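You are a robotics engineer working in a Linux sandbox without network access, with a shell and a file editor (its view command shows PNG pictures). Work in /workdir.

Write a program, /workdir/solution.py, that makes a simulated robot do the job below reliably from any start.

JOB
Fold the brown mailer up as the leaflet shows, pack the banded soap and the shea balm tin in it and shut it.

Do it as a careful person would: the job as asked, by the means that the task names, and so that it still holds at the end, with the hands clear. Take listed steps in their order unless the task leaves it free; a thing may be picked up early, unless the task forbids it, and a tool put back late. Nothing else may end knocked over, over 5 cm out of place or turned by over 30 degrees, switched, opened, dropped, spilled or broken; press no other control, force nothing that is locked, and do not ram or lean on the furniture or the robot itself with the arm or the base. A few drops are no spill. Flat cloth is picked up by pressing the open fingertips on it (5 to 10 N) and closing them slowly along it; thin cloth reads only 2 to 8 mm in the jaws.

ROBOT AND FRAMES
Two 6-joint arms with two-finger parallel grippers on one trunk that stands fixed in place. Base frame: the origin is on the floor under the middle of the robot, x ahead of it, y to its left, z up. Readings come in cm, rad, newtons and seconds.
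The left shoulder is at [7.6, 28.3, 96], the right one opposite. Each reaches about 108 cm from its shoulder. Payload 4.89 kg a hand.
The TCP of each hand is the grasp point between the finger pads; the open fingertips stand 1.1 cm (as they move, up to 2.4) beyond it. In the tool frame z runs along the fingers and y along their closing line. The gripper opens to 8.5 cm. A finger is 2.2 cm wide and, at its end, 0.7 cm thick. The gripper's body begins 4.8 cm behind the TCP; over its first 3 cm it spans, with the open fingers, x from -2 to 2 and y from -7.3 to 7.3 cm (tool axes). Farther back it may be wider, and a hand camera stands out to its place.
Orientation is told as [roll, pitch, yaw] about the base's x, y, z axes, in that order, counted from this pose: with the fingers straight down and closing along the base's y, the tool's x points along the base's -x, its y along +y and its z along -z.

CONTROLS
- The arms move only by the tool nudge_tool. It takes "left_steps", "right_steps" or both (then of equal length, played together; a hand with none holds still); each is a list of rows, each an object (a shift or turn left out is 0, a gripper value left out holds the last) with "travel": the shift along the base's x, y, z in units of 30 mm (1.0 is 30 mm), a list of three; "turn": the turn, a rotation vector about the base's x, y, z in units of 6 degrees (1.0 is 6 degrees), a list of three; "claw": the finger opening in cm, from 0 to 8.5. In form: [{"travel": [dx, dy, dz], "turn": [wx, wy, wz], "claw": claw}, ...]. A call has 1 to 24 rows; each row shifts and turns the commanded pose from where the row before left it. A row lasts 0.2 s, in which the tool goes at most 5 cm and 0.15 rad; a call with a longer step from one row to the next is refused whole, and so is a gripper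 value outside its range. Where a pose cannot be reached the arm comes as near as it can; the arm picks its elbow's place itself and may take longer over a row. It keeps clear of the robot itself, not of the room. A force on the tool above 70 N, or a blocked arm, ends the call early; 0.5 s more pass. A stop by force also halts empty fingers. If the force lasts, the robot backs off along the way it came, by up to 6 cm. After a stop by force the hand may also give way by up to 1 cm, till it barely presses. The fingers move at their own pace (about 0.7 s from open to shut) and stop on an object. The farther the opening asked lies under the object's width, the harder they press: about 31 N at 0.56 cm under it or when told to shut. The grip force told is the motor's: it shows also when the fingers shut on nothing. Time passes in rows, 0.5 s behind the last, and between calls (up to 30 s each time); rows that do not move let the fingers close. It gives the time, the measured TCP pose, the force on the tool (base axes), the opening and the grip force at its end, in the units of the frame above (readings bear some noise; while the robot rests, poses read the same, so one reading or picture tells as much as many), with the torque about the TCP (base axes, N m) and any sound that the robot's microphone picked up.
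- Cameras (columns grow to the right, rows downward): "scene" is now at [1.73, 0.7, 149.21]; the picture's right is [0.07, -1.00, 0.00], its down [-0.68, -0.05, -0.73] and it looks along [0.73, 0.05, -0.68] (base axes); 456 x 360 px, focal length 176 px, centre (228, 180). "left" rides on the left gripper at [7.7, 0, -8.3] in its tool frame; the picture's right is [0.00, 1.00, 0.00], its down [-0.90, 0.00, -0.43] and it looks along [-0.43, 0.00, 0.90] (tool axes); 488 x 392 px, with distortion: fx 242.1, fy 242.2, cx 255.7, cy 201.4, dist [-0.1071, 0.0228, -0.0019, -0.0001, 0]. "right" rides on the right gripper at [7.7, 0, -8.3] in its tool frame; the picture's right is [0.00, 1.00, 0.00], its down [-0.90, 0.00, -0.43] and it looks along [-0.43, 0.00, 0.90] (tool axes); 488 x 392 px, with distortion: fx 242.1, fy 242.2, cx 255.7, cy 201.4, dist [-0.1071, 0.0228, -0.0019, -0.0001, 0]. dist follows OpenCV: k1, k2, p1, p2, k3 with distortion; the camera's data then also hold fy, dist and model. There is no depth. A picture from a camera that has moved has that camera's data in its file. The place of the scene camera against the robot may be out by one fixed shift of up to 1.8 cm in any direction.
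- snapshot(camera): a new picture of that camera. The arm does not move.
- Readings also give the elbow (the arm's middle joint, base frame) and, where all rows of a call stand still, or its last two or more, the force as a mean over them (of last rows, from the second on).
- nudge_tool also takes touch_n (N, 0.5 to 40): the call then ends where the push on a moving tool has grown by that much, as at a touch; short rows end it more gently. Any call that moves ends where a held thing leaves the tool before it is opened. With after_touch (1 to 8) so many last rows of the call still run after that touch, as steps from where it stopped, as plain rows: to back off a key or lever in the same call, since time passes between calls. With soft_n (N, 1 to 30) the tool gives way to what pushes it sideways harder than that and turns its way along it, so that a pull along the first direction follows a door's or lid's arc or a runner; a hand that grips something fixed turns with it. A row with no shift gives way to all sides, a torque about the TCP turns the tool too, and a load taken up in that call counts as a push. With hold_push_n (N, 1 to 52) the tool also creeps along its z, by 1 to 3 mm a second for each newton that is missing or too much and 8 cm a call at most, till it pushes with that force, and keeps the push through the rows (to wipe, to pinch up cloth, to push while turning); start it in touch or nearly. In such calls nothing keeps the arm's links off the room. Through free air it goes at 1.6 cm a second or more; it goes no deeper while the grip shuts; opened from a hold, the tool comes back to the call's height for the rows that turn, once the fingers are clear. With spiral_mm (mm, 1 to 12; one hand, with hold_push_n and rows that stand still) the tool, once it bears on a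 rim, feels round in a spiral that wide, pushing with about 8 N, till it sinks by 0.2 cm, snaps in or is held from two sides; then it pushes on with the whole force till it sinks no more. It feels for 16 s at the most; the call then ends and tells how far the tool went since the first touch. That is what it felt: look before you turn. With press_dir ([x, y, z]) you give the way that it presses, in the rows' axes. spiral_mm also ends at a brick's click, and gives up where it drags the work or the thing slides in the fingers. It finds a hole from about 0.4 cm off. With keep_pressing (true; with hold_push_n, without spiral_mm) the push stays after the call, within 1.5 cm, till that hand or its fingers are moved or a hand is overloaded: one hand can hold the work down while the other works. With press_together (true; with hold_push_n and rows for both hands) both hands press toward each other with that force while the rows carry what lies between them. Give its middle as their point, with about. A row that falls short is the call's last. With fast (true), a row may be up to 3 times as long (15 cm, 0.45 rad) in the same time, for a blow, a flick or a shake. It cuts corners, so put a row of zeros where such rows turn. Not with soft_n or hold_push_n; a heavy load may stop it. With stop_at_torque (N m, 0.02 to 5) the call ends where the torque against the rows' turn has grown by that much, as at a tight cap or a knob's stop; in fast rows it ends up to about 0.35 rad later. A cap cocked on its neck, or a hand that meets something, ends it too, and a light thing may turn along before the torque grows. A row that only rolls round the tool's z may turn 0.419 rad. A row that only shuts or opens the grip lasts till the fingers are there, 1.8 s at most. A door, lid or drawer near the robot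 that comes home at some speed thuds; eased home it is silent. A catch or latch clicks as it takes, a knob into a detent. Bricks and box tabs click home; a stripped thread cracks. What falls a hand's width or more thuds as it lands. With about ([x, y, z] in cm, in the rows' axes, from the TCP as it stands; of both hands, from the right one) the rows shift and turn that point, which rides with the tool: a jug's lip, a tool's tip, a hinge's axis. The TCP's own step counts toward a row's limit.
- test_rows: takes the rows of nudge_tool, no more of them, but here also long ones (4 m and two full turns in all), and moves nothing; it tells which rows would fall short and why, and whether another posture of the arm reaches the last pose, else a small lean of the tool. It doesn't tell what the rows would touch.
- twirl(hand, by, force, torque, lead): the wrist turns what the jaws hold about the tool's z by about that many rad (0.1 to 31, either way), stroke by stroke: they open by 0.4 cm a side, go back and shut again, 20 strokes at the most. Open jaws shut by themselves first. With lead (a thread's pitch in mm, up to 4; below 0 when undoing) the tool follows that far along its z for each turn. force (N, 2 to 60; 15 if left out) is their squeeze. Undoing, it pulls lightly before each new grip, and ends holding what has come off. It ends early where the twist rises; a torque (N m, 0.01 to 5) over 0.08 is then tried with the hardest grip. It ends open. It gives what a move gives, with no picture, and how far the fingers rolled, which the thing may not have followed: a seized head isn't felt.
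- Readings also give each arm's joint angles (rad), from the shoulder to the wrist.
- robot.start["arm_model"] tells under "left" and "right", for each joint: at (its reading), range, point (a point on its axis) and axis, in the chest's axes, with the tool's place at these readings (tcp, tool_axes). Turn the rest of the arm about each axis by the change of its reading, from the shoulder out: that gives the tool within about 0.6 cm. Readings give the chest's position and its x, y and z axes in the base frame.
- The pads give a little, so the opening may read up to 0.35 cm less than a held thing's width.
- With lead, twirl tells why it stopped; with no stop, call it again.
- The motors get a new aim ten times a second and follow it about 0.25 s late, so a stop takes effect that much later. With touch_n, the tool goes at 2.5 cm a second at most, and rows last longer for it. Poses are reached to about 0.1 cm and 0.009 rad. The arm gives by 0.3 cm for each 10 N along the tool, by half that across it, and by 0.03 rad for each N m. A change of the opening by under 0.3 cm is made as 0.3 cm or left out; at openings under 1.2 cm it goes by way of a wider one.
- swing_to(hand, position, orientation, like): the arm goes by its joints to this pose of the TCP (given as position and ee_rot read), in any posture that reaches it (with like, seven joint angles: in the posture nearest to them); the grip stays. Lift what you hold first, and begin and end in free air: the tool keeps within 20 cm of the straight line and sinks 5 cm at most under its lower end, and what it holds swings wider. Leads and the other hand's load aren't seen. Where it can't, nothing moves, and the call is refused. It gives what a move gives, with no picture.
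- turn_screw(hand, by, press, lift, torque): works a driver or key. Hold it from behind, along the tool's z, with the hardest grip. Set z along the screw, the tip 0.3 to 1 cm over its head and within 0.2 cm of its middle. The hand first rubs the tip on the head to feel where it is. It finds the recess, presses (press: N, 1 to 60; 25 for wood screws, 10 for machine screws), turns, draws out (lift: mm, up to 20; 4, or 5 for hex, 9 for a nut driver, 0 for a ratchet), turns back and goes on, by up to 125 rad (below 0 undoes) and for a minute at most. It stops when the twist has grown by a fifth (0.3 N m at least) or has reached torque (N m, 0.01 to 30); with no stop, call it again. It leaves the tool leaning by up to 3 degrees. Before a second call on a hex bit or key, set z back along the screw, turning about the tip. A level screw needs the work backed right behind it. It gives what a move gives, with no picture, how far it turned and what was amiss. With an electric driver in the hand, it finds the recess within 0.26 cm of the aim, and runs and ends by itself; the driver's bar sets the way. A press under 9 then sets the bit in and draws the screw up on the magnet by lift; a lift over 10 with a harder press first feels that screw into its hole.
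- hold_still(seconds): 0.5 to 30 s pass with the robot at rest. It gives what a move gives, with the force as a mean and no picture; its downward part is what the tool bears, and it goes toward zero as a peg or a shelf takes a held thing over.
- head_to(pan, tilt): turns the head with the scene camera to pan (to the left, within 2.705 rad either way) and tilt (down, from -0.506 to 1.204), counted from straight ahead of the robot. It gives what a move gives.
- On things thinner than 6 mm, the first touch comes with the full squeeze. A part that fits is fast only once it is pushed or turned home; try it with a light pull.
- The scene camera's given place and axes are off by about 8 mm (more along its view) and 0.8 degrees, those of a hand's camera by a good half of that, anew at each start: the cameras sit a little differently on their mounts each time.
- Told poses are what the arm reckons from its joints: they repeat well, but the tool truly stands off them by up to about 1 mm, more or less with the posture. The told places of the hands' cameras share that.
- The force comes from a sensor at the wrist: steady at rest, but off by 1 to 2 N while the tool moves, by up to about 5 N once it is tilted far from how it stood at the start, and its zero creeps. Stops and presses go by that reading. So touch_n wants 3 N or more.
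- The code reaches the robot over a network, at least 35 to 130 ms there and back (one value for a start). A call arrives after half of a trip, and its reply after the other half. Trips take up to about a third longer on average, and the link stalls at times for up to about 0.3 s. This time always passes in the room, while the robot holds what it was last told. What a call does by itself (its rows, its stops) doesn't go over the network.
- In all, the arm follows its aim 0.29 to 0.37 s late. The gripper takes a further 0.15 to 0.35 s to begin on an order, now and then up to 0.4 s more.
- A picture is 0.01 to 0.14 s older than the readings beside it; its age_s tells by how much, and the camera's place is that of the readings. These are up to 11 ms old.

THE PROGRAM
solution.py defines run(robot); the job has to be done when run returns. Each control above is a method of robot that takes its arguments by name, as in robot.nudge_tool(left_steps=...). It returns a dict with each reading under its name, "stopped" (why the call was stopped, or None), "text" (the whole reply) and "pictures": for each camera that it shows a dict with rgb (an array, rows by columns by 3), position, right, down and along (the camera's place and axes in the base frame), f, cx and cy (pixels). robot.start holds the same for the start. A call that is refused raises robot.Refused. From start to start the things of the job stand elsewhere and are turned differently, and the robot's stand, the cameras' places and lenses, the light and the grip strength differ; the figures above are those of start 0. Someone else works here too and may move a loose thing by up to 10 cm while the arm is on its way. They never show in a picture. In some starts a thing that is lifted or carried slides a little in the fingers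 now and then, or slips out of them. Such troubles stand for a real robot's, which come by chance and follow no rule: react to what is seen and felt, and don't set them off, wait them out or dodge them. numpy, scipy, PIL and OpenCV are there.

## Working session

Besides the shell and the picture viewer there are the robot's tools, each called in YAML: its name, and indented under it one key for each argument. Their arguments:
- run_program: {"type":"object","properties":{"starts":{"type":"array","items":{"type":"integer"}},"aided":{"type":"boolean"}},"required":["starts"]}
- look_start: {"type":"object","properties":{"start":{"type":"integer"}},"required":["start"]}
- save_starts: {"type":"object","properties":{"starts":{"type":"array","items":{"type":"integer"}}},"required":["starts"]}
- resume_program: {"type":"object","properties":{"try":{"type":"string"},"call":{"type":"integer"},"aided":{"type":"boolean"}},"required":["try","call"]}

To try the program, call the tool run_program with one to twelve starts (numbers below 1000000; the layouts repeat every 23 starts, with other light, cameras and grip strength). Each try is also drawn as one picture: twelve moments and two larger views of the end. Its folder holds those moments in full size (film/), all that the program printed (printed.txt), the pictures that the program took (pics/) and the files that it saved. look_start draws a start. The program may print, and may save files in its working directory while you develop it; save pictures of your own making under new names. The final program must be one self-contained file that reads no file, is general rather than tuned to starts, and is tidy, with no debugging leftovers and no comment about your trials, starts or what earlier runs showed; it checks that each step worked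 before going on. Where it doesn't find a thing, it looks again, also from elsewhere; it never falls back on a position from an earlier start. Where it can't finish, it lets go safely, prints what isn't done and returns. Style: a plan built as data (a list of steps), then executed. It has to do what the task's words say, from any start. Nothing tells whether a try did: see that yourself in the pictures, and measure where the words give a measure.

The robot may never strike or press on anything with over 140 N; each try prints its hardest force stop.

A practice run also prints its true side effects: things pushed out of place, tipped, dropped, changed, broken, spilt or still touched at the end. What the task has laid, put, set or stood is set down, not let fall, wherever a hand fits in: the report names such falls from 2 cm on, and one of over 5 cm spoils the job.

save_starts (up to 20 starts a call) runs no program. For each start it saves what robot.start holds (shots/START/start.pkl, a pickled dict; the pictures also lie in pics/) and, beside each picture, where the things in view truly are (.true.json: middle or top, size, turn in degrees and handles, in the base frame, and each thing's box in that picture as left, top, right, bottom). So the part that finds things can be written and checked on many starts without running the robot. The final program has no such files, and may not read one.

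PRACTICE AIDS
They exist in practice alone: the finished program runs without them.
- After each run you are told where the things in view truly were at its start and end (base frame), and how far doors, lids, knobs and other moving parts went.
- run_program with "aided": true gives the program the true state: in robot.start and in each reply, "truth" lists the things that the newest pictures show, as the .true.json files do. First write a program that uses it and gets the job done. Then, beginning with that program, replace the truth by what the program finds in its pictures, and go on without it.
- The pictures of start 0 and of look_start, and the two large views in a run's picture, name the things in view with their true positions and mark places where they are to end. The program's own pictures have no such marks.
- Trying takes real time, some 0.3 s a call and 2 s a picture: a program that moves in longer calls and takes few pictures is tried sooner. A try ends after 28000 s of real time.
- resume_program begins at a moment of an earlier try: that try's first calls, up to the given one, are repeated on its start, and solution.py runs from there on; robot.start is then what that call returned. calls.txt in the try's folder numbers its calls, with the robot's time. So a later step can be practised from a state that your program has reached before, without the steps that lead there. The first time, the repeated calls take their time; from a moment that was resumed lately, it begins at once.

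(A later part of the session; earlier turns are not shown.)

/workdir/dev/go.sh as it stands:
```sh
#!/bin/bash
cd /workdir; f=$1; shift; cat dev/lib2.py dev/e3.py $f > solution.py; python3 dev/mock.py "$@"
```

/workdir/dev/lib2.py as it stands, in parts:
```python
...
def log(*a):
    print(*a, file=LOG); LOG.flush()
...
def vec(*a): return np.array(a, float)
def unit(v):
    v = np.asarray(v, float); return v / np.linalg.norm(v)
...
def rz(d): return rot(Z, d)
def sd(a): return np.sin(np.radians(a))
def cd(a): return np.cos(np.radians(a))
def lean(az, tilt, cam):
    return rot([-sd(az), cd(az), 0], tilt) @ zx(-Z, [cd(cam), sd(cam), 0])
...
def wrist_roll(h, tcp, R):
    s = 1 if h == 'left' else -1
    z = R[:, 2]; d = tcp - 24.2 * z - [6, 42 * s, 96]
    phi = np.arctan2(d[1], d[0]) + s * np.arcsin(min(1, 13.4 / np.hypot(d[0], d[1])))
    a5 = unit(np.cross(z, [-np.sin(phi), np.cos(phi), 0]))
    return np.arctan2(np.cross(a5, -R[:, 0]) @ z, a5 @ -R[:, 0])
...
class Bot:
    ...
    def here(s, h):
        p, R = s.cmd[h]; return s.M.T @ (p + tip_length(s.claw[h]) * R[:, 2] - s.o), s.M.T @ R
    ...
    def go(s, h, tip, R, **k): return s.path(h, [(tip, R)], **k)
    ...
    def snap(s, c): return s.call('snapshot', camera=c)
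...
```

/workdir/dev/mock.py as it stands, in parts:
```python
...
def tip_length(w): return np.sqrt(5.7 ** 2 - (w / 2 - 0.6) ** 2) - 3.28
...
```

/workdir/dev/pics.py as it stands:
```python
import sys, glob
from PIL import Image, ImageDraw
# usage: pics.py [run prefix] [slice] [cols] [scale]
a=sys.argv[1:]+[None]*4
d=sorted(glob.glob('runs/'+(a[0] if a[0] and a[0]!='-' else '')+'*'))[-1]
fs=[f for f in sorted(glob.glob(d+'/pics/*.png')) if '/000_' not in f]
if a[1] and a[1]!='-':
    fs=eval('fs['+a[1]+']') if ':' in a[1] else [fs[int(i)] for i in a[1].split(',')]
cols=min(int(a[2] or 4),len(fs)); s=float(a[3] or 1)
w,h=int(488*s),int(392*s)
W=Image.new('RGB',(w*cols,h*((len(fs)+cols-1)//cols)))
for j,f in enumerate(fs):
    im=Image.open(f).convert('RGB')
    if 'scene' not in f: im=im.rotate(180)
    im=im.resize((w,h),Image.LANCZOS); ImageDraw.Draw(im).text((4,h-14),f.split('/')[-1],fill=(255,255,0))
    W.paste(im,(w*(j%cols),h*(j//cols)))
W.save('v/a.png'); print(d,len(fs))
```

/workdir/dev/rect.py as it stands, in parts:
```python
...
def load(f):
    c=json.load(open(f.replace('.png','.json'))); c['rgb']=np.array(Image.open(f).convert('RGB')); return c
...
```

```bash
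cd /workdir && cat > dev/lay.py <<'E'
import json, pickle, numpy as np
names=set()
for i in range(23):
    T={}
    for c in ('scene','left','right'):
        for t in json.load(open(f'shots/{i}/pics/000_{c}.true.json'))['things']: T[t['name']]=t
    names|={n for n in T if not n.startswith('brown mailer ')}
    s=pickle.load(open(f'shots/{i}/start.pkl','rb'))
    g=T.get('gift tray'); m=T['brown mailer']
    f=lambda n: '%5.1f %5.1f %4.1f y%4d dL%3.0f dR%3.0f'%(*T[n]['centre'],T[n]['yaw'],np.hypot(T[n]['centre'][0]-6,T[n]['centre'][1]-42),np.hypot(T[n]['centre'][0]-6,T[n]['centre'][1]+42)) if n in T else '-'
    print(i, g and (g['centre'][:2],g['yaw']), '|',f('brown mailer'),'|',f('banded soap'),'|',f('shea balm tin'), np.round(s['left_position']).astype(int), np.round(s['right_position']).astype(int))
    if i in(0,5,12): print({n:T[n].get('size') for n in ('brown mailer','banded soap','shea balm tin','gift tray')})
print(names, s.keys()); print(s['arm_model']['left'])
E
python3 dev/lay.py; nproc; free -g | head -2
```

```text
0 ([49.5, 53.0], -45.0) |  73.8  15.6 74.1 y -45 dL 73 dR 89 | 102.3  15.9 75.0 y -23 dL100 dR112 |  81.1  -1.0 75.1 y  75 dL 87 dR 86 [ 52  34 100] [ 53 -17 105]
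{'brown mailer': [17.6, 10.3, 0.3], 'banded soap': [6.6, 5.0, 2.0], 'shea balm tin': [4.6, 4.6, 1.8], 'gift tray': [19.4, 28.8, 2.8]}
1 ([49.5, 60.1], -45.0) |  79.0  17.3 74.2 y -46 dL 77 dR 94 |  96.0   6.0 75.3 y-117 dL 97 dR102 | 102.9  11.9 74.9 y-119 dL101 dR111 [ 65  39 100] [ 60 -18 108]
2 ([53.0, 56.6], -45.0) |  79.2  19.0 74.2 y -22 dL 77 dR 95 |  98.9   6.8 75.2 y 102 dL 99 dR105 |  90.3  -0.7 74.9 y -43 dL 94 dR 94 [ 55  41 104] [ 54 -15 106]
3 ([49.5, 60.1], -45.0) |  70.0  28.4 74.2 y -21 dL 65 dR 95 |  92.9  14.0 75.0 y -98 dL 91 dR103 | 100.5  23.0 74.9 y-171 dL 96 dR115 [ 49  36 103] [ 59  -7 102]
4 ([49.5, 60.1], -45.0) |  79.2  14.1 74.2 y -37 dL 78 dR 92 |  94.1   7.8 75.3 y -30 dL 95 dR101 |  94.5  19.7 75.2 y -77 dL 91 dR108 [64 41 97] [ 55 -13  99]
5 ([53.0, 56.6], -45.0) |  75.4  24.7 74.1 y -53 dL 72 dR 96 | 104.3  17.4 75.0 y  -5 dL101 dR115 |  91.8  -1.6 74.9 y  51 dL 96 dR 95 [66 37 98] [68 -9 98]
{'brown mailer': [17.6, 10.3, 0.3], 'banded soap': [6.6, 5.0, 2.0], 'shea balm tin': [4.6, 4.6, 1.8], 'gift tray': [19.4, 28.8, 2.8]}
6 ([46.0, 56.6], -45.0) |  72.6  19.9 74.1 y -23 dL 70 dR 91 |  94.9  21.5 75.0 y  20 dL 91 dR109 |  89.1   1.0 74.9 y-104 dL 93 dR 94 [52 42 99] [ 55 -11 108]
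7 ([53.0, 49.5], -45.0) |  73.8  17.9 74.1 y -38 dL 72 dR 90 | 104.8   5.3 75.0 y 147 dL105 dR110 |  95.7   0.6 74.9 y  22 dL 99 dR 99 [ 54  29 100] [ 55 -10  99]
8 ([53.0, 56.6], -45.0) |  74.2  25.9 74.1 y -27 dL 70 dR 96 |  93.9  -1.0 75.0 y-136 dL 98 dR 97 | 102.0  15.3 74.9 y -10 dL100 dR112 [ 60  45 106] [ 63 -18 103]
9 ([56.6, 60.1], -45.0) |  83.2  27.2 74.1 y -66 dL 79 dR104 | 106.2  16.7 75.0 y 131 dL103 dR116 |  90.3  10.1 75.2 y-155 dL 90 dR 99 [ 48  43 107] [ 55 -10 107]
10 ([46.0, 56.6], -45.0) |  78.3  16.8 74.2 y -33 dL 77 dR 93 | 103.6  14.2 75.0 y-140 dL101 dR113 |  93.5  11.4 75.2 y-128 dL 93 dR103 [ 67  39 101] [ 55  -9 103]
11 ([49.5, 53.0], -45.0) |  78.9  17.8 74.1 y -58 dL 77 dR 94 | 105.4  16.3 75.0 y 152 dL103 dR115 |  99.0   9.3 74.9 y  61 dL 99 dR106 [ 55  41 104] [ 55 -10  98]
12 ([62.5, 7.5], -90.0) |  58.5 -33.5 74.1 y -58 dL 92 dR 53 |  47.9 -63.0 75.0 y  23 dL113 dR 47 |  72.7 -57.0 74.9 y 132 dL119 dR 68 [55 -8 99] [ 40 -50  99]
{'brown mailer': [17.6, 10.3, 0.3], 'banded soap': [6.6, 5.0, 2.0], 'shea balm tin': [4.6, 4.6, 1.8], 'gift tray': [19.4, 28.8, 2.8]}
13 ([53.0, 49.5], -45.0) |  72.2  18.9 74.2 y -21 dL 70 dR 90 |  95.1  -6.5 75.0 y-119 dL101 dR 96 | 102.7  16.1 74.9 y-137 dL100 dR113 [ 67  41 105] [ 67 -23 100]
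14 ([53.0, 56.6], -45.0) |  80.1  22.0 74.1 y -36 dL 77 dR 98 |  98.1   4.4 75.2 y   1 dL 99 dR103 | 101.9  19.0 74.9 y   1 dL 99 dR114 [ 54  40 102] [ 55  -9 103]
15 None |  80.2  17.6 74.2 y -55 dL 78 dR 95 | 103.3  19.2 75.2 y -66 dL100 dR115 |  85.6   2.9 75.2 y 139 dL 89 dR 91 [ 49  27 108] [ 66 -14 100]
16 ([53.0, 49.5], -45.0) |  76.3  15.2 74.1 y -76 dL 75 dR 91 |  98.1  -1.4 75.0 y  28 dL102 dR101 | 107.2  11.9 74.9 y 140 dL106 dR115 [ 60  37 105] [ 53 -20  98]
17 ([46.0, 56.6], -45.0) |  74.1  19.3 74.1 y -36 dL 72 dR 92 |  84.5  -3.8 75.0 y  56 dL 91 dR 87 |  94.7   4.3 74.9 y  42 dL 96 dR100 [ 64  38 107] [ 64 -21 102]
18 ([46.0, 56.6], -45.0) |  80.2  16.5 74.2 y -40 dL 78 dR 94 |  89.4   1.7 75.3 y -23 dL 93 dR 94 |  94.9  19.4 75.2 y  59 dL 92 dR108 [ 51  39 100] [ 55  -8 108]
19 ([49.5, 53.0], -45.0) |  77.9  20.3 74.1 y -17 dL 75 dR 95 |  92.4  -2.1 75.0 y -75 dL 97 dR 95 |  99.6   5.3 74.9 y -95 dL101 dR105 [ 48  35 106] [ 54 -15 108]
20 ([49.5, 60.1], -45.0) |  76.2  25.5 74.2 y -12 dL 72 dR 97 |  93.7   4.8 75.0 y 117 dL 95 dR 99 | 105.5  21.7 74.9 y -47 dL102 dR118 [ 65  43 107] [ 56  -7 108]
21 None |  57.0  -3.4 74.2 y -93 dL 68 dR 64 |  69.3 -40.2 75.0 y  84 dL104 dR 63 |  63.4 -27.9 74.9 y  72 dL 90 dR 59 [ 56   5 107] [ 50 -43  99]
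22 ([46.0, 56.6], -45.0) |  78.1  17.4 74.1 y -24 dL 76 dR 93 |  93.3   8.2 75.3 y-154 dL 94 dR101 | 101.0  23.0 74.9 y-134 dL 97 dR115 [ 54  32 108] [ 55  -8 101]
{'mailer leaflet', 'gift tray', 'shea balm tin', 'brown mailer', 'banded soap'} dict_keys(['stopped', 'text', 'clock', 'left_position', 'left_ee_rot', 'left_force', 'left_ft_torque', 'left_gripper_width', 'left_grip_force', 'left_joint angles', 'left_elbow', 'right_position', 'right_ee_rot', 'right_force', 'right_ft_torque', 'right_gripper_width', 'right_grip_force', 'right_joint angles', 'right_elbow', 'chest position', 'chest axes', 'head pan, tilt', 'pictures', 'arm_model'])
{'at': [-0.07086, -0.04643, 0.0, 1.78879, 1.74271, 1.5708, -0.07086], 'range': [[-2.96706, 2.96706], [-1.65806, 1.95477], [0.0, 0.0], [0.03491, 2.86234], [-1.15192, 4.76475], [-2.96706, 2.96706], [-3.05433, 3.05433]], 'point': [[6.0, 42.0, 0.0], [6.98, 28.23, 0.0], [6.98, 28.23, 0.0], [4.09, 41.16, 42.45], [42.61, 43.9, 35.76], [43.51, 31.23, 35.76], [53.49, 31.93, 25.76]], 'axis': [[0.0, 0.0, -1.0], [-0.0708, 0.9975, 0.0], [0.0, 0.0, 0.0], [-0.0708, 0.9975, 0.0], [0.0708, -0.9975, 0.0], [0.9975, 0.0708, 0.0003], [-0.0003, 0.0, 1.0]], 'slides': [False, False, False, False, False, False, False], 'tcp': [53.49, 31.94, 11.56], 'tool_axes': [[-1.0, 0.0, -0.0003], [0.0, 1.0, 0.0], [0.0003, 0.0, -1.0]]}
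2
               total        used        free      shared  buff/cache   available
Mem:               3           0           3           0           0           3
```

```bash
cd /workdir && cat > dev/e5.py <<'E'
def slack(h, tcp, R):
    s = 1 if h == 'left' else -1
    B = vec(6, 42 * s, 96); z = R[:, 2]; W = tcp - 24.2 * z; d = W - B
    phi = np.arctan2(d[1], d[0]) + s * np.arcsin(min(1, 13.4 / np.hypot(*d[:2])))
    e = vec(np.cos(phi), np.sin(phi), 0); P4 = W - 10 * unit(np.cross(z, np.cross(Z, e)))
    return 81.7 - np.hypot((P4 - B) @ e, P4[2] - 96)
def look(b, h, target, dist, cam):
    d = vec(6, 42 if h == 'left' else -42, 0) - target
    for tilt in range(0, 60, 5):
        R = lean(np.degrees(np.arctan2(d[1], d[0])), tilt, cam)
        tcp = target - dist * R @ vec(-sd(11), 0, cd(11)) - R @ vec(7.7, 0, -8.3)
        if slack(h, tcp, R) > 1.5: break
    if abs(wrist_roll(h, tcp, R)) > 2.9: log('skip', cam); return
    log('tilt', tilt); b.go(h, tcp + tip_length(0) * R[:, 2], R, claw=0, tag='look', step=4.5); b.snap(h)
def main(b):
    b.angles = lambda *a: ''
    m = b.T['brown mailer']; o = vec(*m['centre']); y = m['yaw']; M = rz(y)
    h, g = ('left', 'right') if o[1] > 0 else ('right', 'left')
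    base = vec(6, 42 if g == 'left' else -42, 102); p = b.here(g)[0] - base; p[2] = 0
    b.go(g, base + 42 * unit(p), b.here(g)[1], step=4.5)
    look(b, h, o + M @ [3, 2, 0], 55, y - 90)
    for cam in (-90, -180, -10): look(b, h, o + M @ [0, 5, 0], 36, y + cam)
    for n in ('banded soap', 'shea balm tin'):
        look(b, h, vec(*b.T[n]['centre']), 26, 180)
    json.dump(b.T, open('truth.json', 'w'))
E
CANON=0 dev/go.sh dev/e5.py 0 7 9 12 15 16 21 22
```

```text
dry 0 done 13 calls 20 s
dry 7 done 13 calls 19 s
dry 9 done 13 calls 19 s
dry 12 done 13 calls 20 s
dry 15 done 13 calls 20 s
dry 16 done 13 calls 18 s
dry 21 done 13 calls 18 s
dry 22 done 13 calls 20 s
```

run_program:
  starts: [0,7,9,12,15,16,21,22]
  aided: true

```text
start 0: the program ran to its end; ended at 21 s after 13 calls; force stops 0; side effects: none; picture: runs/042_start0/film.png
truly, at the start (base frame, cm): brown mailer middle [73.8, 15.6, 74.1], turned -45.0 degrees; banded soap middle [102.3, 15.9, 75.0], turned -23.0 degrees; brown mailer inside top [74.0, 15.9, 74.3], turned -45.0 degrees; shea balm tin middle [81.1, -1.0, 75.1], turned 75.0 degrees; brown mailer left inner wall middle [61.0, 28.5, 74.1], turned to 0.0 degrees (shut 90.0, open 0.0); brown mailer left wall top middle [63.2, 26.2, 74.1], turned to 0.0 degrees (shut 90.0, open 0.0); brown mailer left outer wall middle [65.5, 24.0, 74.1], turned to -0.0 degrees (shut 90.0, open 0.0); brown mailer left front ear middle [60.6, 17.7, 74.1], turned to -0.0 degrees (shut 90.0, open 0.0); gift tray middle [49.5, 53.0, 75.4], turned -45.0 degrees; brown mailer left back ear middle [71.8, 28.8, 74.1], turned to 0.0 degrees (shut 90.0, open 0.0); brown mailer left lid wing middle [78.2, 33.9, 74.1], turned to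 0.0 degrees (shut 90.0, open 0.0); brown mailer front wall middle [68.1, 10.0, 74.1], turned to 0.0 degrees (shut 90.0, open 0.0); brown mailer back wall middle [79.5, 21.3, 74.1], turned to -0.0 degrees (shut 90.0, open 0.0); brown mailer lid middle [85.1, 26.9, 74.1], turned to -0.0 degrees (shut 90.0, open 0.0); brown mailer right front ear middle [75.7, 2.4, 74.1], turned to -0.0 degrees (shut 90.0, open 0.0)
truly, at the end (base frame, cm): brown mailer middle [73.8, 15.6, 74.1], turned -45.0 degrees; banded soap middle [102.3, 15.9, 75.0], turned -23.0 degrees; brown mailer inside top [74.0, 15.9, 74.3], turned -45.0 degrees; shea balm tin middle [81.1, -1.0, 75.1], turned 75.0 degrees; brown mailer right inner wall middle [86.6, 2.8, 74.1], turned to 0.0 degrees (shut 90.0, open 0.0); brown mailer right wall top middle [84.3, 5.0, 74.1], turned to 0.0 degrees (shut 90.0, open 0.0); brown mailer right front ear middle [75.7, 2.4, 74.1], turned to -0.0 degrees (shut 90.0, open 0.0); brown mailer right outer wall middle [82.1, 7.3, 74.1], turned to -0.0 degrees (shut 90.0, open 0.0); brown mailer right back ear middle [86.9, 13.6, 74.1], turned to 0.0 degrees (shut 90.0, open 0.0); brown mailer front wall middle [68.1, 10.0, 74.1], turned to 0.0 degrees (shut 90.0, open 0.0); brown mailer back wall middle [79.5, 21.3, 74.1], turned to -0.0 degrees (shut 90.0, open 0.0); brown mailer right lid wing middle [92.0, 20.0, 74.1], turned to 0.0 degrees (shut 90.0, open 0.0); brown mailer lid middle [85.1, 26.9, 74.1], turned to -0.0 degrees (shut 90.0, open 0.0); brown mailer left front ear middle [60.6, 17.7, 74.1], turned to -0.0 degrees (shut 90.0, open 0.0); brown mailer left outer wall middle [65.5, 24.0, 74.1], turned to -0.0 degrees (shut 90.0, open 0.0); brown mailer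 left back ear middle [71.8, 28.8, 74.1], turned to 0.0 degrees (shut 90.0, open 0.0)
truly, parts that move: brown mailer left inner wall turns from 90 (shut) to 0 (open) degrees: 0 at the start, 0 to 0 on the way, 0 at the end; brown mailer left wall top turns from 90 (shut) to 0 (open) degrees: 0 at the start, 0 to 0 on the way, 0 at the end; brown mailer left outer wall turns from 90 (shut) to 0 (open) degrees: -0 at the start, -0 to -0 on the way, -0 at the end; brown mailer left front ear turns from 90 (shut) to 0 (open) degrees: -0 at the start, -0 to -0 on the way, -0 at the end; brown mailer left back ear turns from 90 (shut) to 0 (open) degrees: 0 at the start, 0 to 0 on the way, 0 at the end; brown mailer left lid wing turns from 90 (shut) to 0 (open) degrees: 0 at the start, 0 to 0 on the way, 0 at the end; brown mailer front wall turns from 90 (shut) to 0 (open) degrees: 0 at the start, 0 to 0 on the way, 0 at the end; brown mailer back wall turns from 90 (shut) to 0 (open) degrees: -0 at the start, -0 to -0 on the way, -0 at the end

start 7: the program ran to its end; ended at 20 s after 13 calls; force stops 0; side effects: none; picture: runs/042_start7/film.png
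truly, at the start (base frame, cm): brown mailer middle [73.8, 17.9, 74.1], turned -38.0 degrees; banded soap middle [104.8, 5.3, 75.0], turned 147.0 degrees; brown mailer inside top [74.0, 18.2, 74.3], turned -38.0 degrees; shea balm tin middle [95.7, 0.6, 74.9], turned 22.0 degrees; brown mailer left inner wall middle [59.5, 29.1, 74.1], turned to -0.0 degrees (shut 90.0, open 0.0); brown mailer left wall top middle [62.0, 27.2, 74.1], turned to -0.0 degrees (shut 90.0, open 0.0); brown mailer left outer wall middle [64.5, 25.2, 74.1], turned to -0.0 degrees (shut 90.0, open 0.0); brown mailer left front ear middle [60.5, 18.3, 74.1], turned to -0.0 degrees (shut 90.0, open 0.0); brown mailer left back ear middle [70.2, 30.8, 74.1], turned to 0.0 degrees (shut 90.0, open 0.0); gift tray middle [53.0, 49.5, 75.4], turned -45.0 degrees; brown mailer left lid wing middle [76.0, 36.5, 74.1], turned to 0.0 degrees (shut 90.0, open 0.0); brown mailer front wall middle [68.8, 11.6, 74.1], turned to 0.0 degrees (shut 90.0, open 0.0); brown mailer back wall middle [78.8, 24.3, 74.1], turned to -0.0 degrees (shut 90.0, open 0.0); brown mailer right front ear middle [77.3, 5.1, 74.1], turned to -0.0 degrees (shut 90.0, open 0.0); brown mailer lid middle [83.6, 30.5, 74.1], turned to -0.0 degrees (shut 90.0, open 0.0); brown mailer right outer wall middle [83.0, 10.7, 74.1], turned to -0.0 degrees (shut 90.0, open 0.0)
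truly, at the end (base frame, cm): brown mailer middle [73.8, 17.9, 74.1], turned -38.0 degrees; banded soap middle [104.8, 5.3, 75.0], turned 147.0 degrees; brown mailer inside top [74.0, 18.2, 74.3], turned -38.0 degrees; shea balm tin middle [95.7, 0.6, 74.9], turned 22.0 degrees; brown mailer right inner wall middle [88.0, 6.7, 74.1], turned to -0.0 degrees (shut 90.0, open 0.0); brown mailer right wall top middle [85.6, 8.7, 74.1], turned to -0.0 degrees (shut 90.0, open 0.0); brown mailer right outer wall middle [83.0, 10.7, 74.1], turned to -0.0 degrees (shut 90.0, open 0.0); brown mailer right back ear middle [87.1, 17.5, 74.1], turned to 0.0 degrees (shut 90.0, open 0.0); brown mailer right front ear middle [77.3, 5.1, 74.1], turned to -0.0 degrees (shut 90.0, open 0.0); brown mailer right lid wing middle [91.4, 24.4, 74.1], turned to 0.0 degrees (shut 90.0, open 0.0); brown mailer back wall middle [78.8, 24.3, 74.1], turned to -0.0 degrees (shut 90.0, open 0.0); brown mailer front wall middle [68.8, 11.6, 74.1], turned to 0.0 degrees (shut 90.0, open 0.0); brown mailer lid middle [83.6, 30.5, 74.1], turned to -0.0 degrees (shut 90.0, open 0.0); brown mailer tuck flap middle [88.3, 36.4, 74.1], turned to -0.0 degrees (shut 90.0, open 0.0); brown mailer left back ear middle [70.2, 30.8, 74.1], turned to 0.0 degrees (shut 90.0, open 0.0); brown mailer left front ear middle [60.5, 18.3, 74.1], turned to -0.0 degrees (shut 90.0, open 0.0)
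truly, parts that move: brown mailer left inner wall turns from 90 (shut) to 0 (open) degrees: -0 at the start, -0 to -0 on the way, -0 at the end; brown mailer left wall top turns from 90 (shut) to 0 (open) degrees: -0 at the start, -0 to -0 on the way, -0 at the end; brown mailer left outer wall turns from 90 (shut) to 0 (open) degrees: -0 at the start, -0 to -0 on the way, -0 at the end; brown mailer left front ear turns from 90 (shut) to 0 (open) degrees: -0 at the start, -0 to -0 on the way, -0 at the end; brown mailer left back ear turns from 90 (shut) to 0 (open) degrees: 0 at the start, 0 to 0 on the way, 0 at the end; brown mailer left lid wing turns from 90 (shut) to 0 (open) degrees: 0 at the start, 0 to 0 on the way, 0 at the end; brown mailer front wall turns from 90 (shut) to 0 (open) degrees: 0 at the start, 0 to 0 on the way, 0 at the end; brown mailer back wall turns from 90 (shut) to 0 (open) degrees: -0 at the start, -0 to -0 on the way, -0 at the end

start 9: the program ran to its end; ended at 21 s after 13 calls; force stops 0; side effects: none; picture: runs/042_start9/film.png
truly, at the start (base frame, cm): brown mailer middle [83.2, 27.2, 74.1], turned -66.0 degrees; banded soap middle [106.2, 16.7, 75.0], turned 131.0 degrees; brown mailer inside top [83.5, 27.4, 74.3], turned -66.0 degrees; shea balm tin middle [90.3, 10.1, 75.2], turned -155.0 degrees; gift tray middle [56.6, 60.1, 75.4], turned -45.0 degrees; brown mailer left front ear middle [71.5, 33.7, 74.1], turned to -0.0 degrees (shut 90.0, open 0.0); brown mailer left inner wall middle [75.7, 43.7, 74.1], turned to 0.0 degrees (shut 90.0, open 0.0); brown mailer left wall top middle [77.0, 40.8, 74.1], turned to 0.0 degrees (shut 90.0, open 0.0); brown mailer left outer wall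 middle [78.3, 37.9, 74.1], turned to -0.0 degrees (shut 90.0, open 0.0)
truly, at the end (base frame, cm): brown mailer middle [83.2, 27.2, 74.1], turned -66.0 degrees; banded soap middle [106.2, 16.7, 75.0], turned 131.0 degrees; brown mailer inside top [83.5, 27.4, 74.3], turned -66.0 degrees; shea balm tin middle [90.3, 10.1, 75.2], turned -155.0 degrees; brown mailer right inner wall middle [90.6, 10.7, 74.1], turned to 0.0 degrees (shut 90.0, open 0.0); brown mailer right wall top middle [89.3, 13.5, 74.1], turned to -0.0 degrees (shut 90.0, open 0.0); brown mailer right outer wall middle [88.0, 16.5, 74.1], turned to -0.0 degrees (shut 90.0, open 0.0); brown mailer right front ear middle [80.4, 14.1, 74.2], turned to -0.0 degrees (shut 90.0, open 0.0); brown mailer right back ear middle [94.8, 20.7, 74.1], turned to 0.0 degrees (shut 90.0, open 0.0); brown mailer right lid wing middle [101.8, 24.9, 74.1], turned to 0.0 degrees (shut 90.0, open 0.0); brown mailer front wall middle [75.9, 23.9, 74.1], turned to -0.0 degrees (shut 90.0, open 0.0); brown mailer back wall middle [90.5, 30.5, 74.1], turned to -0.0 degrees (shut 90.0, open 0.0); brown mailer lid middle [97.7, 33.8, 74.1], turned to -0.0 degrees (shut 90.0, open 0.0); brown mailer left outer wall middle [78.3, 37.9, 74.1], turned to -0.0 degrees (shut 90.0, open 0.0); brown mailer left front ear middle [71.5, 33.7, 74.1], turned to -0.0 degrees (shut 90.0, open 0.0); brown mailer left back ear middle [85.9, 40.2, 74.1], turned to 0.0 degrees (shut 90.0, open 0.0)
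truly, parts that move: brown mailer left front ear turns from 90 (shut) to 0 (open) degrees: -0 at the start, -0 to -0 on the way, -0 at the end; brown mailer left inner wall turns from 90 (shut) to 0 (open) degrees: 0 at the start, 0 to 0 on the way, 0 at the end; brown mailer left wall top turns from 90 (shut) to 0 (open) degrees: 0 at the start, 0 to 0 on the way, 0 at the end; brown mailer left outer wall turns from 90 (shut) to 0 (open) degrees: -0 at the start, -0 to -0 on the way, -0 at the end; brown mailer back wall turns from 90 (shut) to 0 (open) degrees: -0 at the start, -0 to -0 on the way, -0 at the end; brown mailer lid turns from 90 (shut) to 0 (open) degrees: -0 at the start, -0 to -0 on the way, -0 at the end; brown mailer right back ear turns from 90 (shut) to 0 (open) degrees: 0 at the start, 0 to 0 on the way, 0 at the end; brown mailer left back ear turns from 90 (shut) to 0 (open) degrees: 0 at the start, 0 to 0 on the way, 0 at the end

start 12: the program ran to its end; ended at 21 s after 13 calls; force stops 0; side effects: none; picture: runs/042_start12/film.png
truly, at the start (base frame, cm): brown mailer middle [58.5, -33.5, 74.1], turned -58.0 degrees; banded soap middle [47.9, -63.0, 75.0], turned 23.0 degrees; brown mailer inside top [58.8, -33.3, 74.3], turned -58.0 degrees; shea balm tin middle [72.7, -57.0, 74.9], turned 132.0 degrees; brown mailer left inner wall middle [48.9, -18.2, 74.1], turned to -0.0 degrees (shut 90.0, open 0.0); brown mailer left back ear middle [59.5, -20.2, 74.1], turned to 0.0 degrees (shut 90.0, open 0.0); brown mailer left wall top middle [50.5, -20.8, 74.1], turned to -0.0 degrees (shut 90.0, open 0.0); brown mailer left lid wing middle [66.8, -16.8, 74.1], turned to 0.0 degrees (shut 90.0, open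 0.0); brown mailer left outer wall middle [52.2, -23.6, 74.1], turned to -0.0 degrees (shut 90.0, open 0.0); gift tray middle [62.5, 7.5, 75.4], turned -90.0 degrees; brown mailer front wall middle [51.6, -37.8, 74.1], turned to 0.0 degrees (shut 90.0, open 0.0); brown mailer right front ear middle [57.4, -46.8, 74.1], turned to -0.0 degrees (shut 90.0, open 0.0); brown mailer left front ear middle [46.1, -28.6, 74.1], turned to -0.0 degrees (shut 90.0, open 0.0); brown mailer back wall middle [65.3, -29.3, 74.1], turned to -0.0 degrees (shut 90.0, open 0.0); brown mailer lid middle [72.0, -25.1, 74.1], turned to -0.0 degrees (shut 90.0, open 0.0); brown mailer right outer wall middle [64.7, -43.5, 74.1], turned to -0.0 degrees (shut 90.0, open 0.0)
truly, at the end (base frame, cm): brown mailer middle [58.5, -33.5, 74.1], turned -58.0 degrees; brown mailer inside top [58.8, -33.3, 74.3], turned -58.0 degrees; shea balm tin middle [72.7, -57.0, 74.9], turned 132.0 degrees; brown mailer right inner wall middle [68.0, -48.9, 74.1], turned to -0.0 degrees (shut 90.0, open 0.0); brown mailer right wall top middle [66.4, -46.3, 74.1], turned to -0.0 degrees (shut 90.0, open 0.0); brown mailer right outer wall middle [64.7, -43.5, 74.1], turned to -0.0 degrees (shut 90.0, open 0.0); brown mailer right back ear middle [70.8, -38.5, 74.1], turned to 0.0 degrees (shut 90.0, open 0.0); brown mailer right front ear middle [57.4, -46.8, 74.1], turned to -0.0 degrees (shut 90.0, open 0.0); mailer leaflet middle [94.6, -38.6, 87.3], turned -89.0 degrees; brown mailer right lid wing middle [77.2, -33.4, 74.1], turned to 0.0 degrees (shut 90.0, open 0.0); brown mailer back wall middle [65.3, -29.3, 74.1], turned to -0.0 degrees (shut 90.0, open 0.0); brown mailer front wall middle [51.6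, -37.8, 74.1], turned to 0.0 degrees (shut 90.0, open 0.0); brown mailer lid middle [72.0, -25.1, 74.1], turned to -0.0 degrees (shut 90.0, open 0.0); gift tray middle [62.5, 7.5, 75.4], turned -90.0 degrees; brown mailer tuck flap middle [78.4, -21.1, 74.1], turned to -0.0 degrees (shut 90.0, open 0.0); brown mailer left inner wall middle [48.9, -18.2, 74.1], turned to -0.0 degrees (shut 90.0, open 0.0)
truly, parts that move: brown mailer left inner wall turns from 90 (shut) to 0 (open) degrees: -0 at the start, -0 to -0 on the way, -0 at the end; brown mailer left back ear turns from 90 (shut) to 0 (open) degrees: 0 at the start, 0 to 0 on the way, 0 at the end; brown mailer left wall top turns from 90 (shut) to 0 (open) degrees: -0 at the start, -0 to -0 on the way, -0 at the end; brown mailer left lid wing turns from 90 (shut) to 0 (open) degrees: 0 at the start, 0 to 0 on the way, 0 at the end; brown mailer left outer wall turns from 90 (shut) to 0 (open) degrees: -0 at the start, -0 to -0 on the way, -0 at the end; brown mailer front wall turns from 90 (shut) to 0 (open) degrees: 0 at the start, 0 to 0 on the way, 0 at the end; brown mailer right front ear turns from 90 (shut) to 0 (open) degrees: -0 at the start, -0 to -0 on the way, -0 at the end; brown mailer left front ear turns from 90 (shut) to 0 (open) degrees: -0 at the start, -0 to -0 on the way, -0 at the end

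start 15: the program ran to its end; ended at 21 s after 13 calls; force stops 0; side effects: none; picture: runs/042_start15/film.png
truly, at the start (base frame, cm): brown mailer middle [80.2, 17.6, 74.2], turned -55.0 degrees; banded soap middle [103.3, 19.2, 75.2], turned -66.0 degrees; brown mailer inside top [80.5, 17.8, 74.3], turned -55.0 degrees; shea balm tin middle [85.6, 2.9, 75.2], turned 139.0 degrees; brown mailer right front ear middle [79.9, 4.3, 74.2], turned to 0.0 degrees (shut 90.0, open 0.0); brown mailer front wall middle [73.7, 13.0, 74.1], turned to 0.0 degrees (shut 90.0, open 0.0); brown mailer left front ear middle [67.6, 21.8, 74.1], turned to -0.0 degrees (shut 90.0, open 0.0); brown mailer right inner wall middle [90.7, 2.8, 74.1], turned to 0.0 degrees (shut 90.0, open 0.0); brown mailer right wall top middle [88.9, 5.4, 74.1], turned to 0.0 degrees (shut 90.0, open 0.0); brown mailer left inner wall middle [69.8, 32.4, 74.2], turned to -0.0 degrees (shut 90.0, open 0.0); brown mailer right outer wall middle [87.0, 8.0, 74.1], turned to -0.0 degrees (shut 90.0, open 0.0); brown mailer left wall top middle [71.6, 29.8, 74.2], turned to -0.0 degrees (shut 90.0, open 0.0); brown mailer left outer wall middle [73.4, 27.2, 74.2], turned to -0.0 degrees (shut 90.0, open 0.0)
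truly, at the end (base frame, cm): brown mailer middle [80.2, 17.6, 74.2], turned -55.0 degrees; banded soap middle [103.3, 19.2, 75.2], turned -66.0 degrees; brown mailer inside top [80.5, 17.8, 74.3], turned -55.0 degrees; shea balm tin middle [85.6, 2.9, 75.2], turned 139.0 degrees; brown mailer right wall top middle [88.9, 5.4, 74.1], turned to 0.0 degrees (shut 90.0, open 0.0); brown mailer right inner wall middle [90.7, 2.8, 74.1], turned to 0.0 degrees (shut 90.0, open 0.0); brown mailer right outer wall middle [87.0, 8.0, 74.1], turned to -0.0 degrees (shut 90.0, open 0.0); brown mailer right front ear middle [79.9, 4.3, 74.2], turned to 0.0 degrees (shut 90.0, open 0.0); brown mailer right back ear middle [92.9, 13.4, 74.2], turned to -0.0 degrees (shut 90.0, open 0.0); brown mailer front wall middle [73.7, 13.0, 74.1], turned to 0.0 degrees (shut 90.0, open 0.0); brown mailer back wall middle [86.8, 22.3, 74.2], turned to 0.0 degrees (shut 90.0, open 0.0); brown mailer right lid wing middle [98.9, 18.8, 74.1], turned to -0.0 degrees (shut 90.0, open 0.0); brown mailer lid middle [93.2, 26.8, 74.2], turned to -0.0 degrees (shut 90.0, open 0.0); brown mailer left front ear middle [67.6, 21.8, 74.1], turned to -0.0 degrees (shut 90.0, open 0.0); brown mailer left outer wall middle [73.4, 27.2, 74.2], turned to -0.0 degrees (shut 90.0, open 0.0); brown mailer left back ear middle [80.5, 30.9, 74.2], turned to 0.0 degrees (shut 90.0, open 0.0)
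truly, parts that move: brown mailer right front ear turns from 90 (shut) to 0 (open) degrees: 0 at the start, 0 to 0 on the way, 0 at the end; brown mailer front wall turns from 90 (shut) to 0 (open) degrees: 0 at the start, 0 to 0 on the way, 0 at the end; brown mailer left front ear turns from 90 (shut) to 0 (open) degrees: -0 at the start, -0 to -0 on the way, -0 at the end; brown mailer right inner wall turns from 90 (shut) to 0 (open) degrees: 0 at the start, 0 to 0 on the way, 0 at the end; brown mailer right wall top turns from 90 (shut) to 0 (open) degrees: 0 at the start, 0 to 0 on the way, 0 at the end; brown mailer left inner wall turns from 90 (shut) to 0 (open) degrees: -0 at the start, -0 to -0 on the way, -0 at the end; brown mailer right outer wall turns from 90 (shut) to 0 (open) degrees: -0 at the start, -0 to -0 on the way, -0 at the end; brown mailer left wall top turns from 90 (shut) to 0 (open) degrees: -0 at the start, -0 to -0 on the way, -0 at the end

start 16: the program ran to its end; ended at 19 s after 13 calls; force stops 0; side effects: none; picture: runs/042_start16/film.png
truly, at the start (base frame, cm): brown mailer middle [76.3, 15.2, 74.1], turned -76.0 degrees; banded soap middle [98.1, -1.4, 75.0], turned 28.0 degrees; brown mailer inside top [76.7, 15.3, 74.3], turned -76.0 degrees; shea balm tin middle [107.2, 11.9, 74.9], turned 140.0 degrees; brown mailer left inner wall middle [71.9, 32.7, 74.1], turned to -0.0 degrees (shut 90.0, open 0.0); gift tray middle [53.0, 49.5, 75.4], turned -45.0 degrees; brown mailer left wall top middle [72.6, 29.7, 74.1], turned to -0.0 degrees (shut 90.0, open 0.0); brown mailer left front ear middle [66.0, 23.6, 74.1], turned to -0.0 degrees (shut 90.0, open 0.0); brown mailer left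 outer wall middle [73.4, 26.6, 74.1], turned to -0.0 degrees (shut 90.0, open 0.0); brown mailer right front ear middle [71.3, 2.8, 74.1], turned to -0.0 degrees (shut 90.0, open 0.0); brown mailer left back ear middle [81.3, 27.5, 74.1], turned to 0.0 degrees (shut 90.0, open 0.0); brown mailer front wall middle [68.5, 13.2, 74.1], turned to 0.0 degrees (shut 90.0, open 0.0); brown mailer right inner wall middle [80.8, -2.4, 74.1], turned to -0.0 degrees (shut 90.0, open 0.0); brown mailer right wall top middle [80.0, 0.6, 74.1], turned to -0.0 degrees (shut 90.0, open 0.0); brown mailer left lid wing middle [89.4, 28.6, 74.1], turned to 0.0 degrees (shut 90.0, open 0.0); brown mailer right outer wall middle [79.2, 3.8, 74.1], turned to -0.0 degrees (shut 90.0, open 0.0)
truly, at the end (base frame, cm): brown mailer middle [76.3, 15.2, 74.1], turned -76.0 degrees; banded soap middle [98.1, -1.4, 75.0], turned 28.0 degrees; brown mailer inside top [76.7, 15.3, 74.3], turned -76.0 degrees; shea balm tin middle [107.2, 11.9, 74.9], turned 140.0 degrees; brown mailer tuck flap middle [99.1, 20.9, 74.1], turned to -0.0 degrees (shut 90.0, open 0.0); brown mailer right lid wing middle [94.2, 9.6, 74.1], turned to 0.0 degrees (shut 90.0, open 0.0); brown mailer lid middle [91.8, 19.1, 74.1], turned to -0.0 degrees (shut 90.0, open 0.0); brown mailer right back ear middle [86.6, 6.7, 74.1], turned to 0.0 degrees (shut 90.0, open 0.0); brown mailer back wall middle [84.1, 17.1, 74.1], turned to -0.0 degrees (shut 90.0, open 0.0); brown mailer left lid wing middle [89.4, 28.6, 74.1], turned to 0.0 degrees (shut 90.0, open 0.0); mailer leaflet middle [108.1, 40.2, 87.3], turned -45.0 degrees; brown mailer left back ear middle [81.3, 27.5, 74.1], turned to 0.0 degrees (shut 90.0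, open 0.0); brown mailer right outer wall middle [79.2, 3.8, 74.1], turned to -0.0 degrees (shut 90.0, open 0.0); brown mailer right inner wall middle [80.8, -2.4, 74.1], turned to -0.0 degrees (shut 90.0, open 0.0); brown mailer left outer wall middle [73.4, 26.6, 74.1], turned to -0.0 degrees (shut 90.0, open 0.0); brown mailer right front ear middle [71.3, 2.8, 74.1], turned to -0.0 degrees (shut 90.0, open 0.0)
truly, parts that move: brown mailer left inner wall turns from 90 (shut) to 0 (open) degrees: -0 at the start, -0 to -0 on the way, -0 at the end; brown mailer left wall top turns from 90 (shut) to 0 (open) degrees: -0 at the start, -0 to -0 on the way, -0 at the end; brown mailer left front ear turns from 90 (shut) to 0 (open) degrees: -0 at the start, -0 to -0 on the way, -0 at the end; brown mailer left outer wall turns from 90 (shut) to 0 (open) degrees: -0 at the start, -0 to -0 on the way, -0 at the end; brown mailer right front ear turns from 90 (shut) to 0 (open) degrees: -0 at the start, -0 to -0 on the way, -0 at the end; brown mailer left back ear turns from 90 (shut) to 0 (open) degrees: 0 at the start, 0 to 0 on the way, 0 at the end; brown mailer front wall turns from 90 (shut) to 0 (open) degrees: 0 at the start, 0 to 0 on the way, 0 at the end; brown mailer right inner wall turns from 90 (shut) to 0 (open) degrees: -0 at the start, -0 to -0 on the way, -0 at the end

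start 21: the program ran to its end; ended at 20 s after 13 calls; force stops 0; side effects: none; picture: runs/042_start21/film.png
truly, at the start (base frame, cm): brown mailer middle [57.0, -3.4, 74.2], turned -93.0 degrees; banded soap middle [69.3, -40.2, 75.0], turned 84.0 degrees; brown mailer inside top [57.4, -3.4, 74.3], turned -93.0 degrees; shea balm tin middle [63.4, -27.9, 74.9], turned 72.0 degrees; brown mailer left outer wall middle [57.5, 8.3, 74.2], turned to -0.0 degrees (shut 90.0, open 0.0); brown mailer left wall top middle [57.7, 11.5, 74.2], turned to -0.0 degrees (shut 90.0, open 0.0); brown mailer left front ear middle [49.6, 7.7, 74.2], turned to -0.0 degrees (shut 90.0, open 0.0); brown mailer right inner wall middle [56.2, -21.5, 74.2], turned to -0.0 degrees (shut 90.0, open 0.0); brown mailer left back ear middle [65.4, 7.0, 74.2], turned to -0.0 degrees (shut 90.0, open 0.0); brown mailer left inner wall middle [57.8, 14.7, 74.2], turned to -0.0 degrees (shut 90.0, open 0.0); brown mailer front wall middle [49.0, -3.1, 74.2], turned to -0.0 degrees (shut 90.0, open 0.0); brown mailer back wall middle [65.1, -3.8, 74.2], turned to -0.0 degrees (shut 90.0, open 0.0); brown mailer right wall top middle [56.3, -18.4, 74.2], turned to -0.0 degrees (shut 90.0, open 0.0); brown mailer left lid wing middle [73.4, 5.7, 74.2], turned to -0.0 degrees (shut 90.0, open 0.0); brown mailer right outer wall middle [56.5, -15.2, 74.2], turned to -0.0 degrees (shut 90.0, open 0.0); brown mailer lid middle [72.9, -4.1, 74.2], turned to 0.0 degrees (shut 90.0, open 0.0)
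truly, at the end (base frame, cm): brown mailer middle [57.0, -3.4, 74.2], turned -93.0 degrees; banded soap middle [69.3, -40.2, 75.0], turned 84.0 degrees; brown mailer inside top [57.4, -3.4, 74.3], turned -93.0 degrees; shea balm tin middle [63.4, -27.9, 74.9], turned 72.0 degrees; brown mailer right inner wall middle [56.2, -21.5, 74.2], turned to -0.0 degrees (shut 90.0, open 0.0); brown mailer right back ear middle [64.4, -14.5, 74.2], turned to -0.0 degrees (shut 90.0, open 0.0); brown mailer right wall top middle [56.3, -18.4, 74.2], turned to -0.0 degrees (shut 90.0, open 0.0); brown mailer right lid wing middle [72.5, -13.9, 74.2], turned to -0.0 degrees (shut 90.0, open 0.0); brown mailer right outer wall middle [56.5, -15.2, 74.2], turned to -0.0 degrees (shut 90.0, open 0.0); brown mailer right front ear middle [48.6, -13.8, 74.2], turned to -0.0 degrees (shut 90.0, open 0.0); brown mailer back wall middle [65.1, -3.8, 74.2], turned to -0.0 degrees (shut 90.0, open 0.0); mailer leaflet middle [94.4, -19.3, 87.3], turned -92.0 degrees; brown mailer lid middle [72.9, -4.1, 74.2], turned to 0.0 degrees (shut 90.0, open 0.0); brown mailer left front ear middle [49.6, 7.7, 74.2], turned to -0.0 degrees (shut 90.0, open 0.0); brown mailer tuck flap middle [80.4, -4.5, 74.1], turned to 0.0 degrees (shut 90.0, open 0.0); brown mailer left inner wall middle [57.8, 14.7, 74.2], turned to -0.0 degrees (shut 90.0, open 0.0)
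truly, parts that move: brown mailer left outer wall turns from 90 (shut) to 0 (open) degrees: -0 at the start, -0 to -0 on the way, -0 at the end; brown mailer left wall top turns from 90 (shut) to 0 (open) degrees: -0 at the start, -0 to -0 on the way, -0 at the end; brown mailer left front ear turns from 90 (shut) to 0 (open) degrees: -0 at the start, -0 to -0 on the way, -0 at the end; brown mailer right inner wall turns from 90 (shut) to 0 (open) degrees: -0 at the start, -0 to -0 on the way, -0 at the end; brown mailer left back ear turns from 90 (shut) to 0 (open) degrees: -0 at the start, -0 to -0 on the way, -0 at the end; brown mailer left inner wall turns from 90 (shut) to 0 (open) degrees: -0 at the start, -0 to -0 on the way, -0 at the end; brown mailer front wall turns from 90 (shut) to 0 (open) degrees: -0 at the start, -0 to -0 on the way, -0 at the end; brown mailer back wall turns from 90 (shut) to 0 (open) degrees: -0 at the start, -0 to -0 on the way, -0 at the end

start 22: the program ran to its end; ended at 21 s after 13 calls; force stops 0; side effects: none; picture: runs/042_start22/film.png
truly, at the start (base frame, cm): brown mailer middle [78.1, 17.4, 74.1], turned -24.0 degrees; banded soap middle [93.3, 8.2, 75.3], turned -154.0 degrees; brown mailer inside top [78.3, 17.8, 74.3], turned -24.0 degrees; shea balm tin middle [101.0, 23.0, 74.9], turned -134.0 degrees; brown mailer left inner wall middle [61.5, 24.7, 74.1], turned to 0.0 degrees (shut 90.0, open 0.0); brown mailer left wall top middle [64.4, 23.4, 74.1], turned to 0.0 degrees (shut 90.0, open 0.0); brown mailer left front ear middle [65.1, 14.5, 74.2], turned to -0.0 degrees (shut 90.0, open 0.0); brown mailer left outer wall middle [67.3, 22.1, 74.1], turned to 0.0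 degrees (shut 90.0, open 0.0); brown mailer front wall middle [74.9, 10.1, 74.2], turned to 0.0 degrees (shut 90.0, open 0.0); brown mailer left back ear middle [71.4, 29.0, 74.1], turned to 0.0 degrees (shut 90.0, open 0.0); brown mailer left lid wing middle [75.5, 36.0, 74.1], turned to 0.0 degrees (shut 90.0, open 0.0); gift tray middle [46.0, 56.6, 75.4], turned -45.0 degrees; brown mailer right front ear middle [84.8, 5.8, 74.2], turned to -0.0 degrees (shut 90.0, open 0.0); brown mailer back wall middle [81.3, 24.8, 74.1], turned to -0.0 degrees (shut 90.0, open 0.0)
truly, at the end (base frame, cm): brown mailer middle [78.1, 17.4, 74.1], turned -24.0 degrees; banded soap middle [93.3, 8.2, 75.3], turned -154.0 degrees; brown mailer inside top [78.3, 17.8, 74.3], turned -24.0 degrees; shea balm tin middle [101.0, 23.0, 74.9], turned -134.0 degrees; brown mailer right lid wing middle [93.5, 28.1, 74.1], turned to 0.0 degrees (shut 90.0, open 0.0); brown mailer right back ear middle [91.1, 20.3, 74.1], turned to -0.0 degrees (shut 90.0, open 0.0); brown mailer right inner wall middle [94.7, 10.1, 74.1], turned to 0.0 degrees (shut 90.0, open 0.0); brown mailer right wall top middle [91.8, 11.4, 74.1], turned to 0.0 degrees (shut 90.0, open 0.0); brown mailer right outer wall middle [88.9, 12.7, 74.1], turned to -0.0 degrees (shut 90.0, open 0.0); brown mailer lid middle [84.5, 32.0, 74.1], turned to -0.0 degrees (shut 90.0, open 0.0); mailer leaflet middle [100.8, 47.9, 87.3], turned -45.0 degrees; brown mailer back wall middle [81.3, 24.8, 74.1], turned to -0.0 degrees (shut 90.0, open 0.0); brown mailer tuck flap middle [87.5, 38.9, 74.1], turned to -0.0 degrees (shut 90.0, open 0.0); brown mailer right front ear middle [84.8, 5.8, 74.2], turned to -0.0 degrees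 (shut 90.0, open 0.0); brown mailer left lid wing middle [75.5, 36.0, 74.1], turned to 0.0 degrees (shut 90.0, open 0.0); brown mailer front wall middle [74.9, 10.1, 74.2], turned to 0.0 degrees (shut 90.0, open 0.0)
truly, parts that move: brown mailer left inner wall turns from 90 (shut) to 0 (open) degrees: 0 at the start, 0 to 0 on the way, 0 at the end; brown mailer left wall top turns from 90 (shut) to 0 (open) degrees: 0 at the start, 0 to 0 on the way, 0 at the end; brown mailer left front ear turns from 90 (shut) to 0 (open) degrees: -0 at the start, -0 to -0 on the way, -0 at the end; brown mailer left outer wall turns from 90 (shut) to 0 (open) degrees: 0 at the start, 0 to 0 on the way, 0 at the end; brown mailer front wall turns from 90 (shut) to 0 (open) degrees: 0 at the start, 0 to 0 on the way, 0 at the end; brown mailer left back ear turns from 90 (shut) to 0 (open) degrees: 0 at the start, 0 to 0 on the way, 0 at the end; brown mailer left lid wing turns from 90 (shut) to 0 (open) degrees: 0 at the start, 0 to 0 on the way, 0 at the end; brown mailer right front ear turns from 90 (shut) to 0 (open) degrees: -0 at the start, -0 to -0 on the way, -0 at the end
```

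```bash
cd /workdir; ls runs | tail -8; python3 dev/pics.py 042 - 3 1.0; grep -h tilt runs/04[2-9]*/log.txt | tr '\n' ' '
```

```text
042_start0
042_start12
042_start15
042_start16
042_start21
042_start22
042_start7
042_start9
runs/042_start9 6
tilt 0 tilt 0 tilt 0 tilt 0 tilt 20 tilt 5 tilt 0 tilt 0 tilt 0 tilt 0 tilt 0 tilt 0 tilt 5 tilt 0 tilt 0 tilt 0 tilt 20 tilt 5 tilt 5 tilt 0 tilt 0 tilt 0 tilt 25 tilt 30 tilt 0 tilt 0 tilt 0 tilt 0 tilt 0 tilt 0 tilt 5 tilt 0 tilt 0 tilt 0 tilt 15 tilt 15 tilt 0 tilt 0 tilt 0 tilt 0 tilt 30 tilt 20 tilt 5 tilt 0 tilt 0 tilt 0 tilt 25 tilt 10 
```

View /workdir/v/a.png

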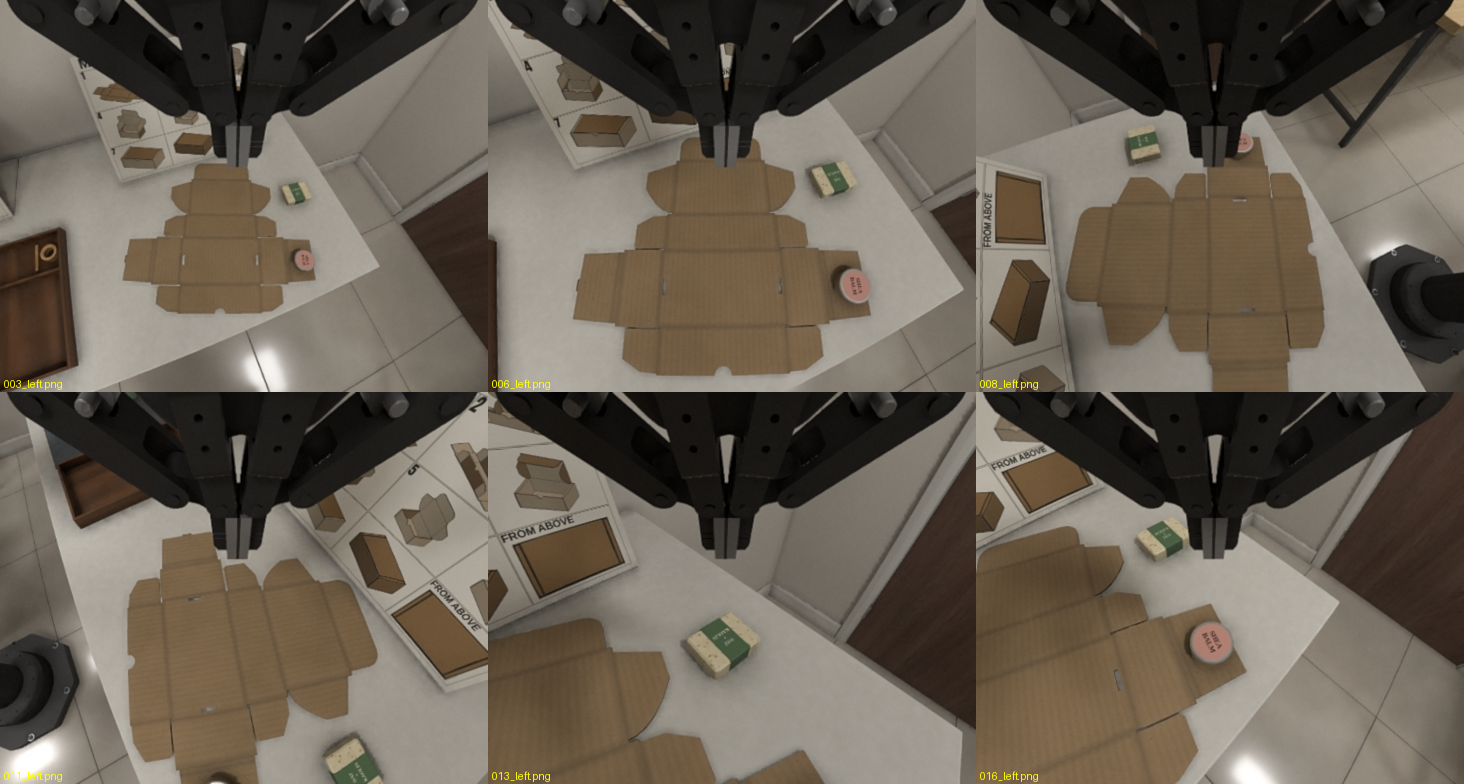

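```bash
cd /workdir
python3 - <<'E'
import glob
from PIL import Image
W=Image.new('RGB',(488*4,392*2))
for j,s in enumerate((0,7,9,12,15,16,21,22)):
    f=[f for f in sorted(glob.glob(f'runs/042_start{s}/pics/*.png')) if '/000_' not in f][0]
    W.paste(Image.open(f).convert('RGB').rotate(180),(488*(j%4),392*(j//4)))
W.save('v/b.png')
E
```

```text
(no output)
```

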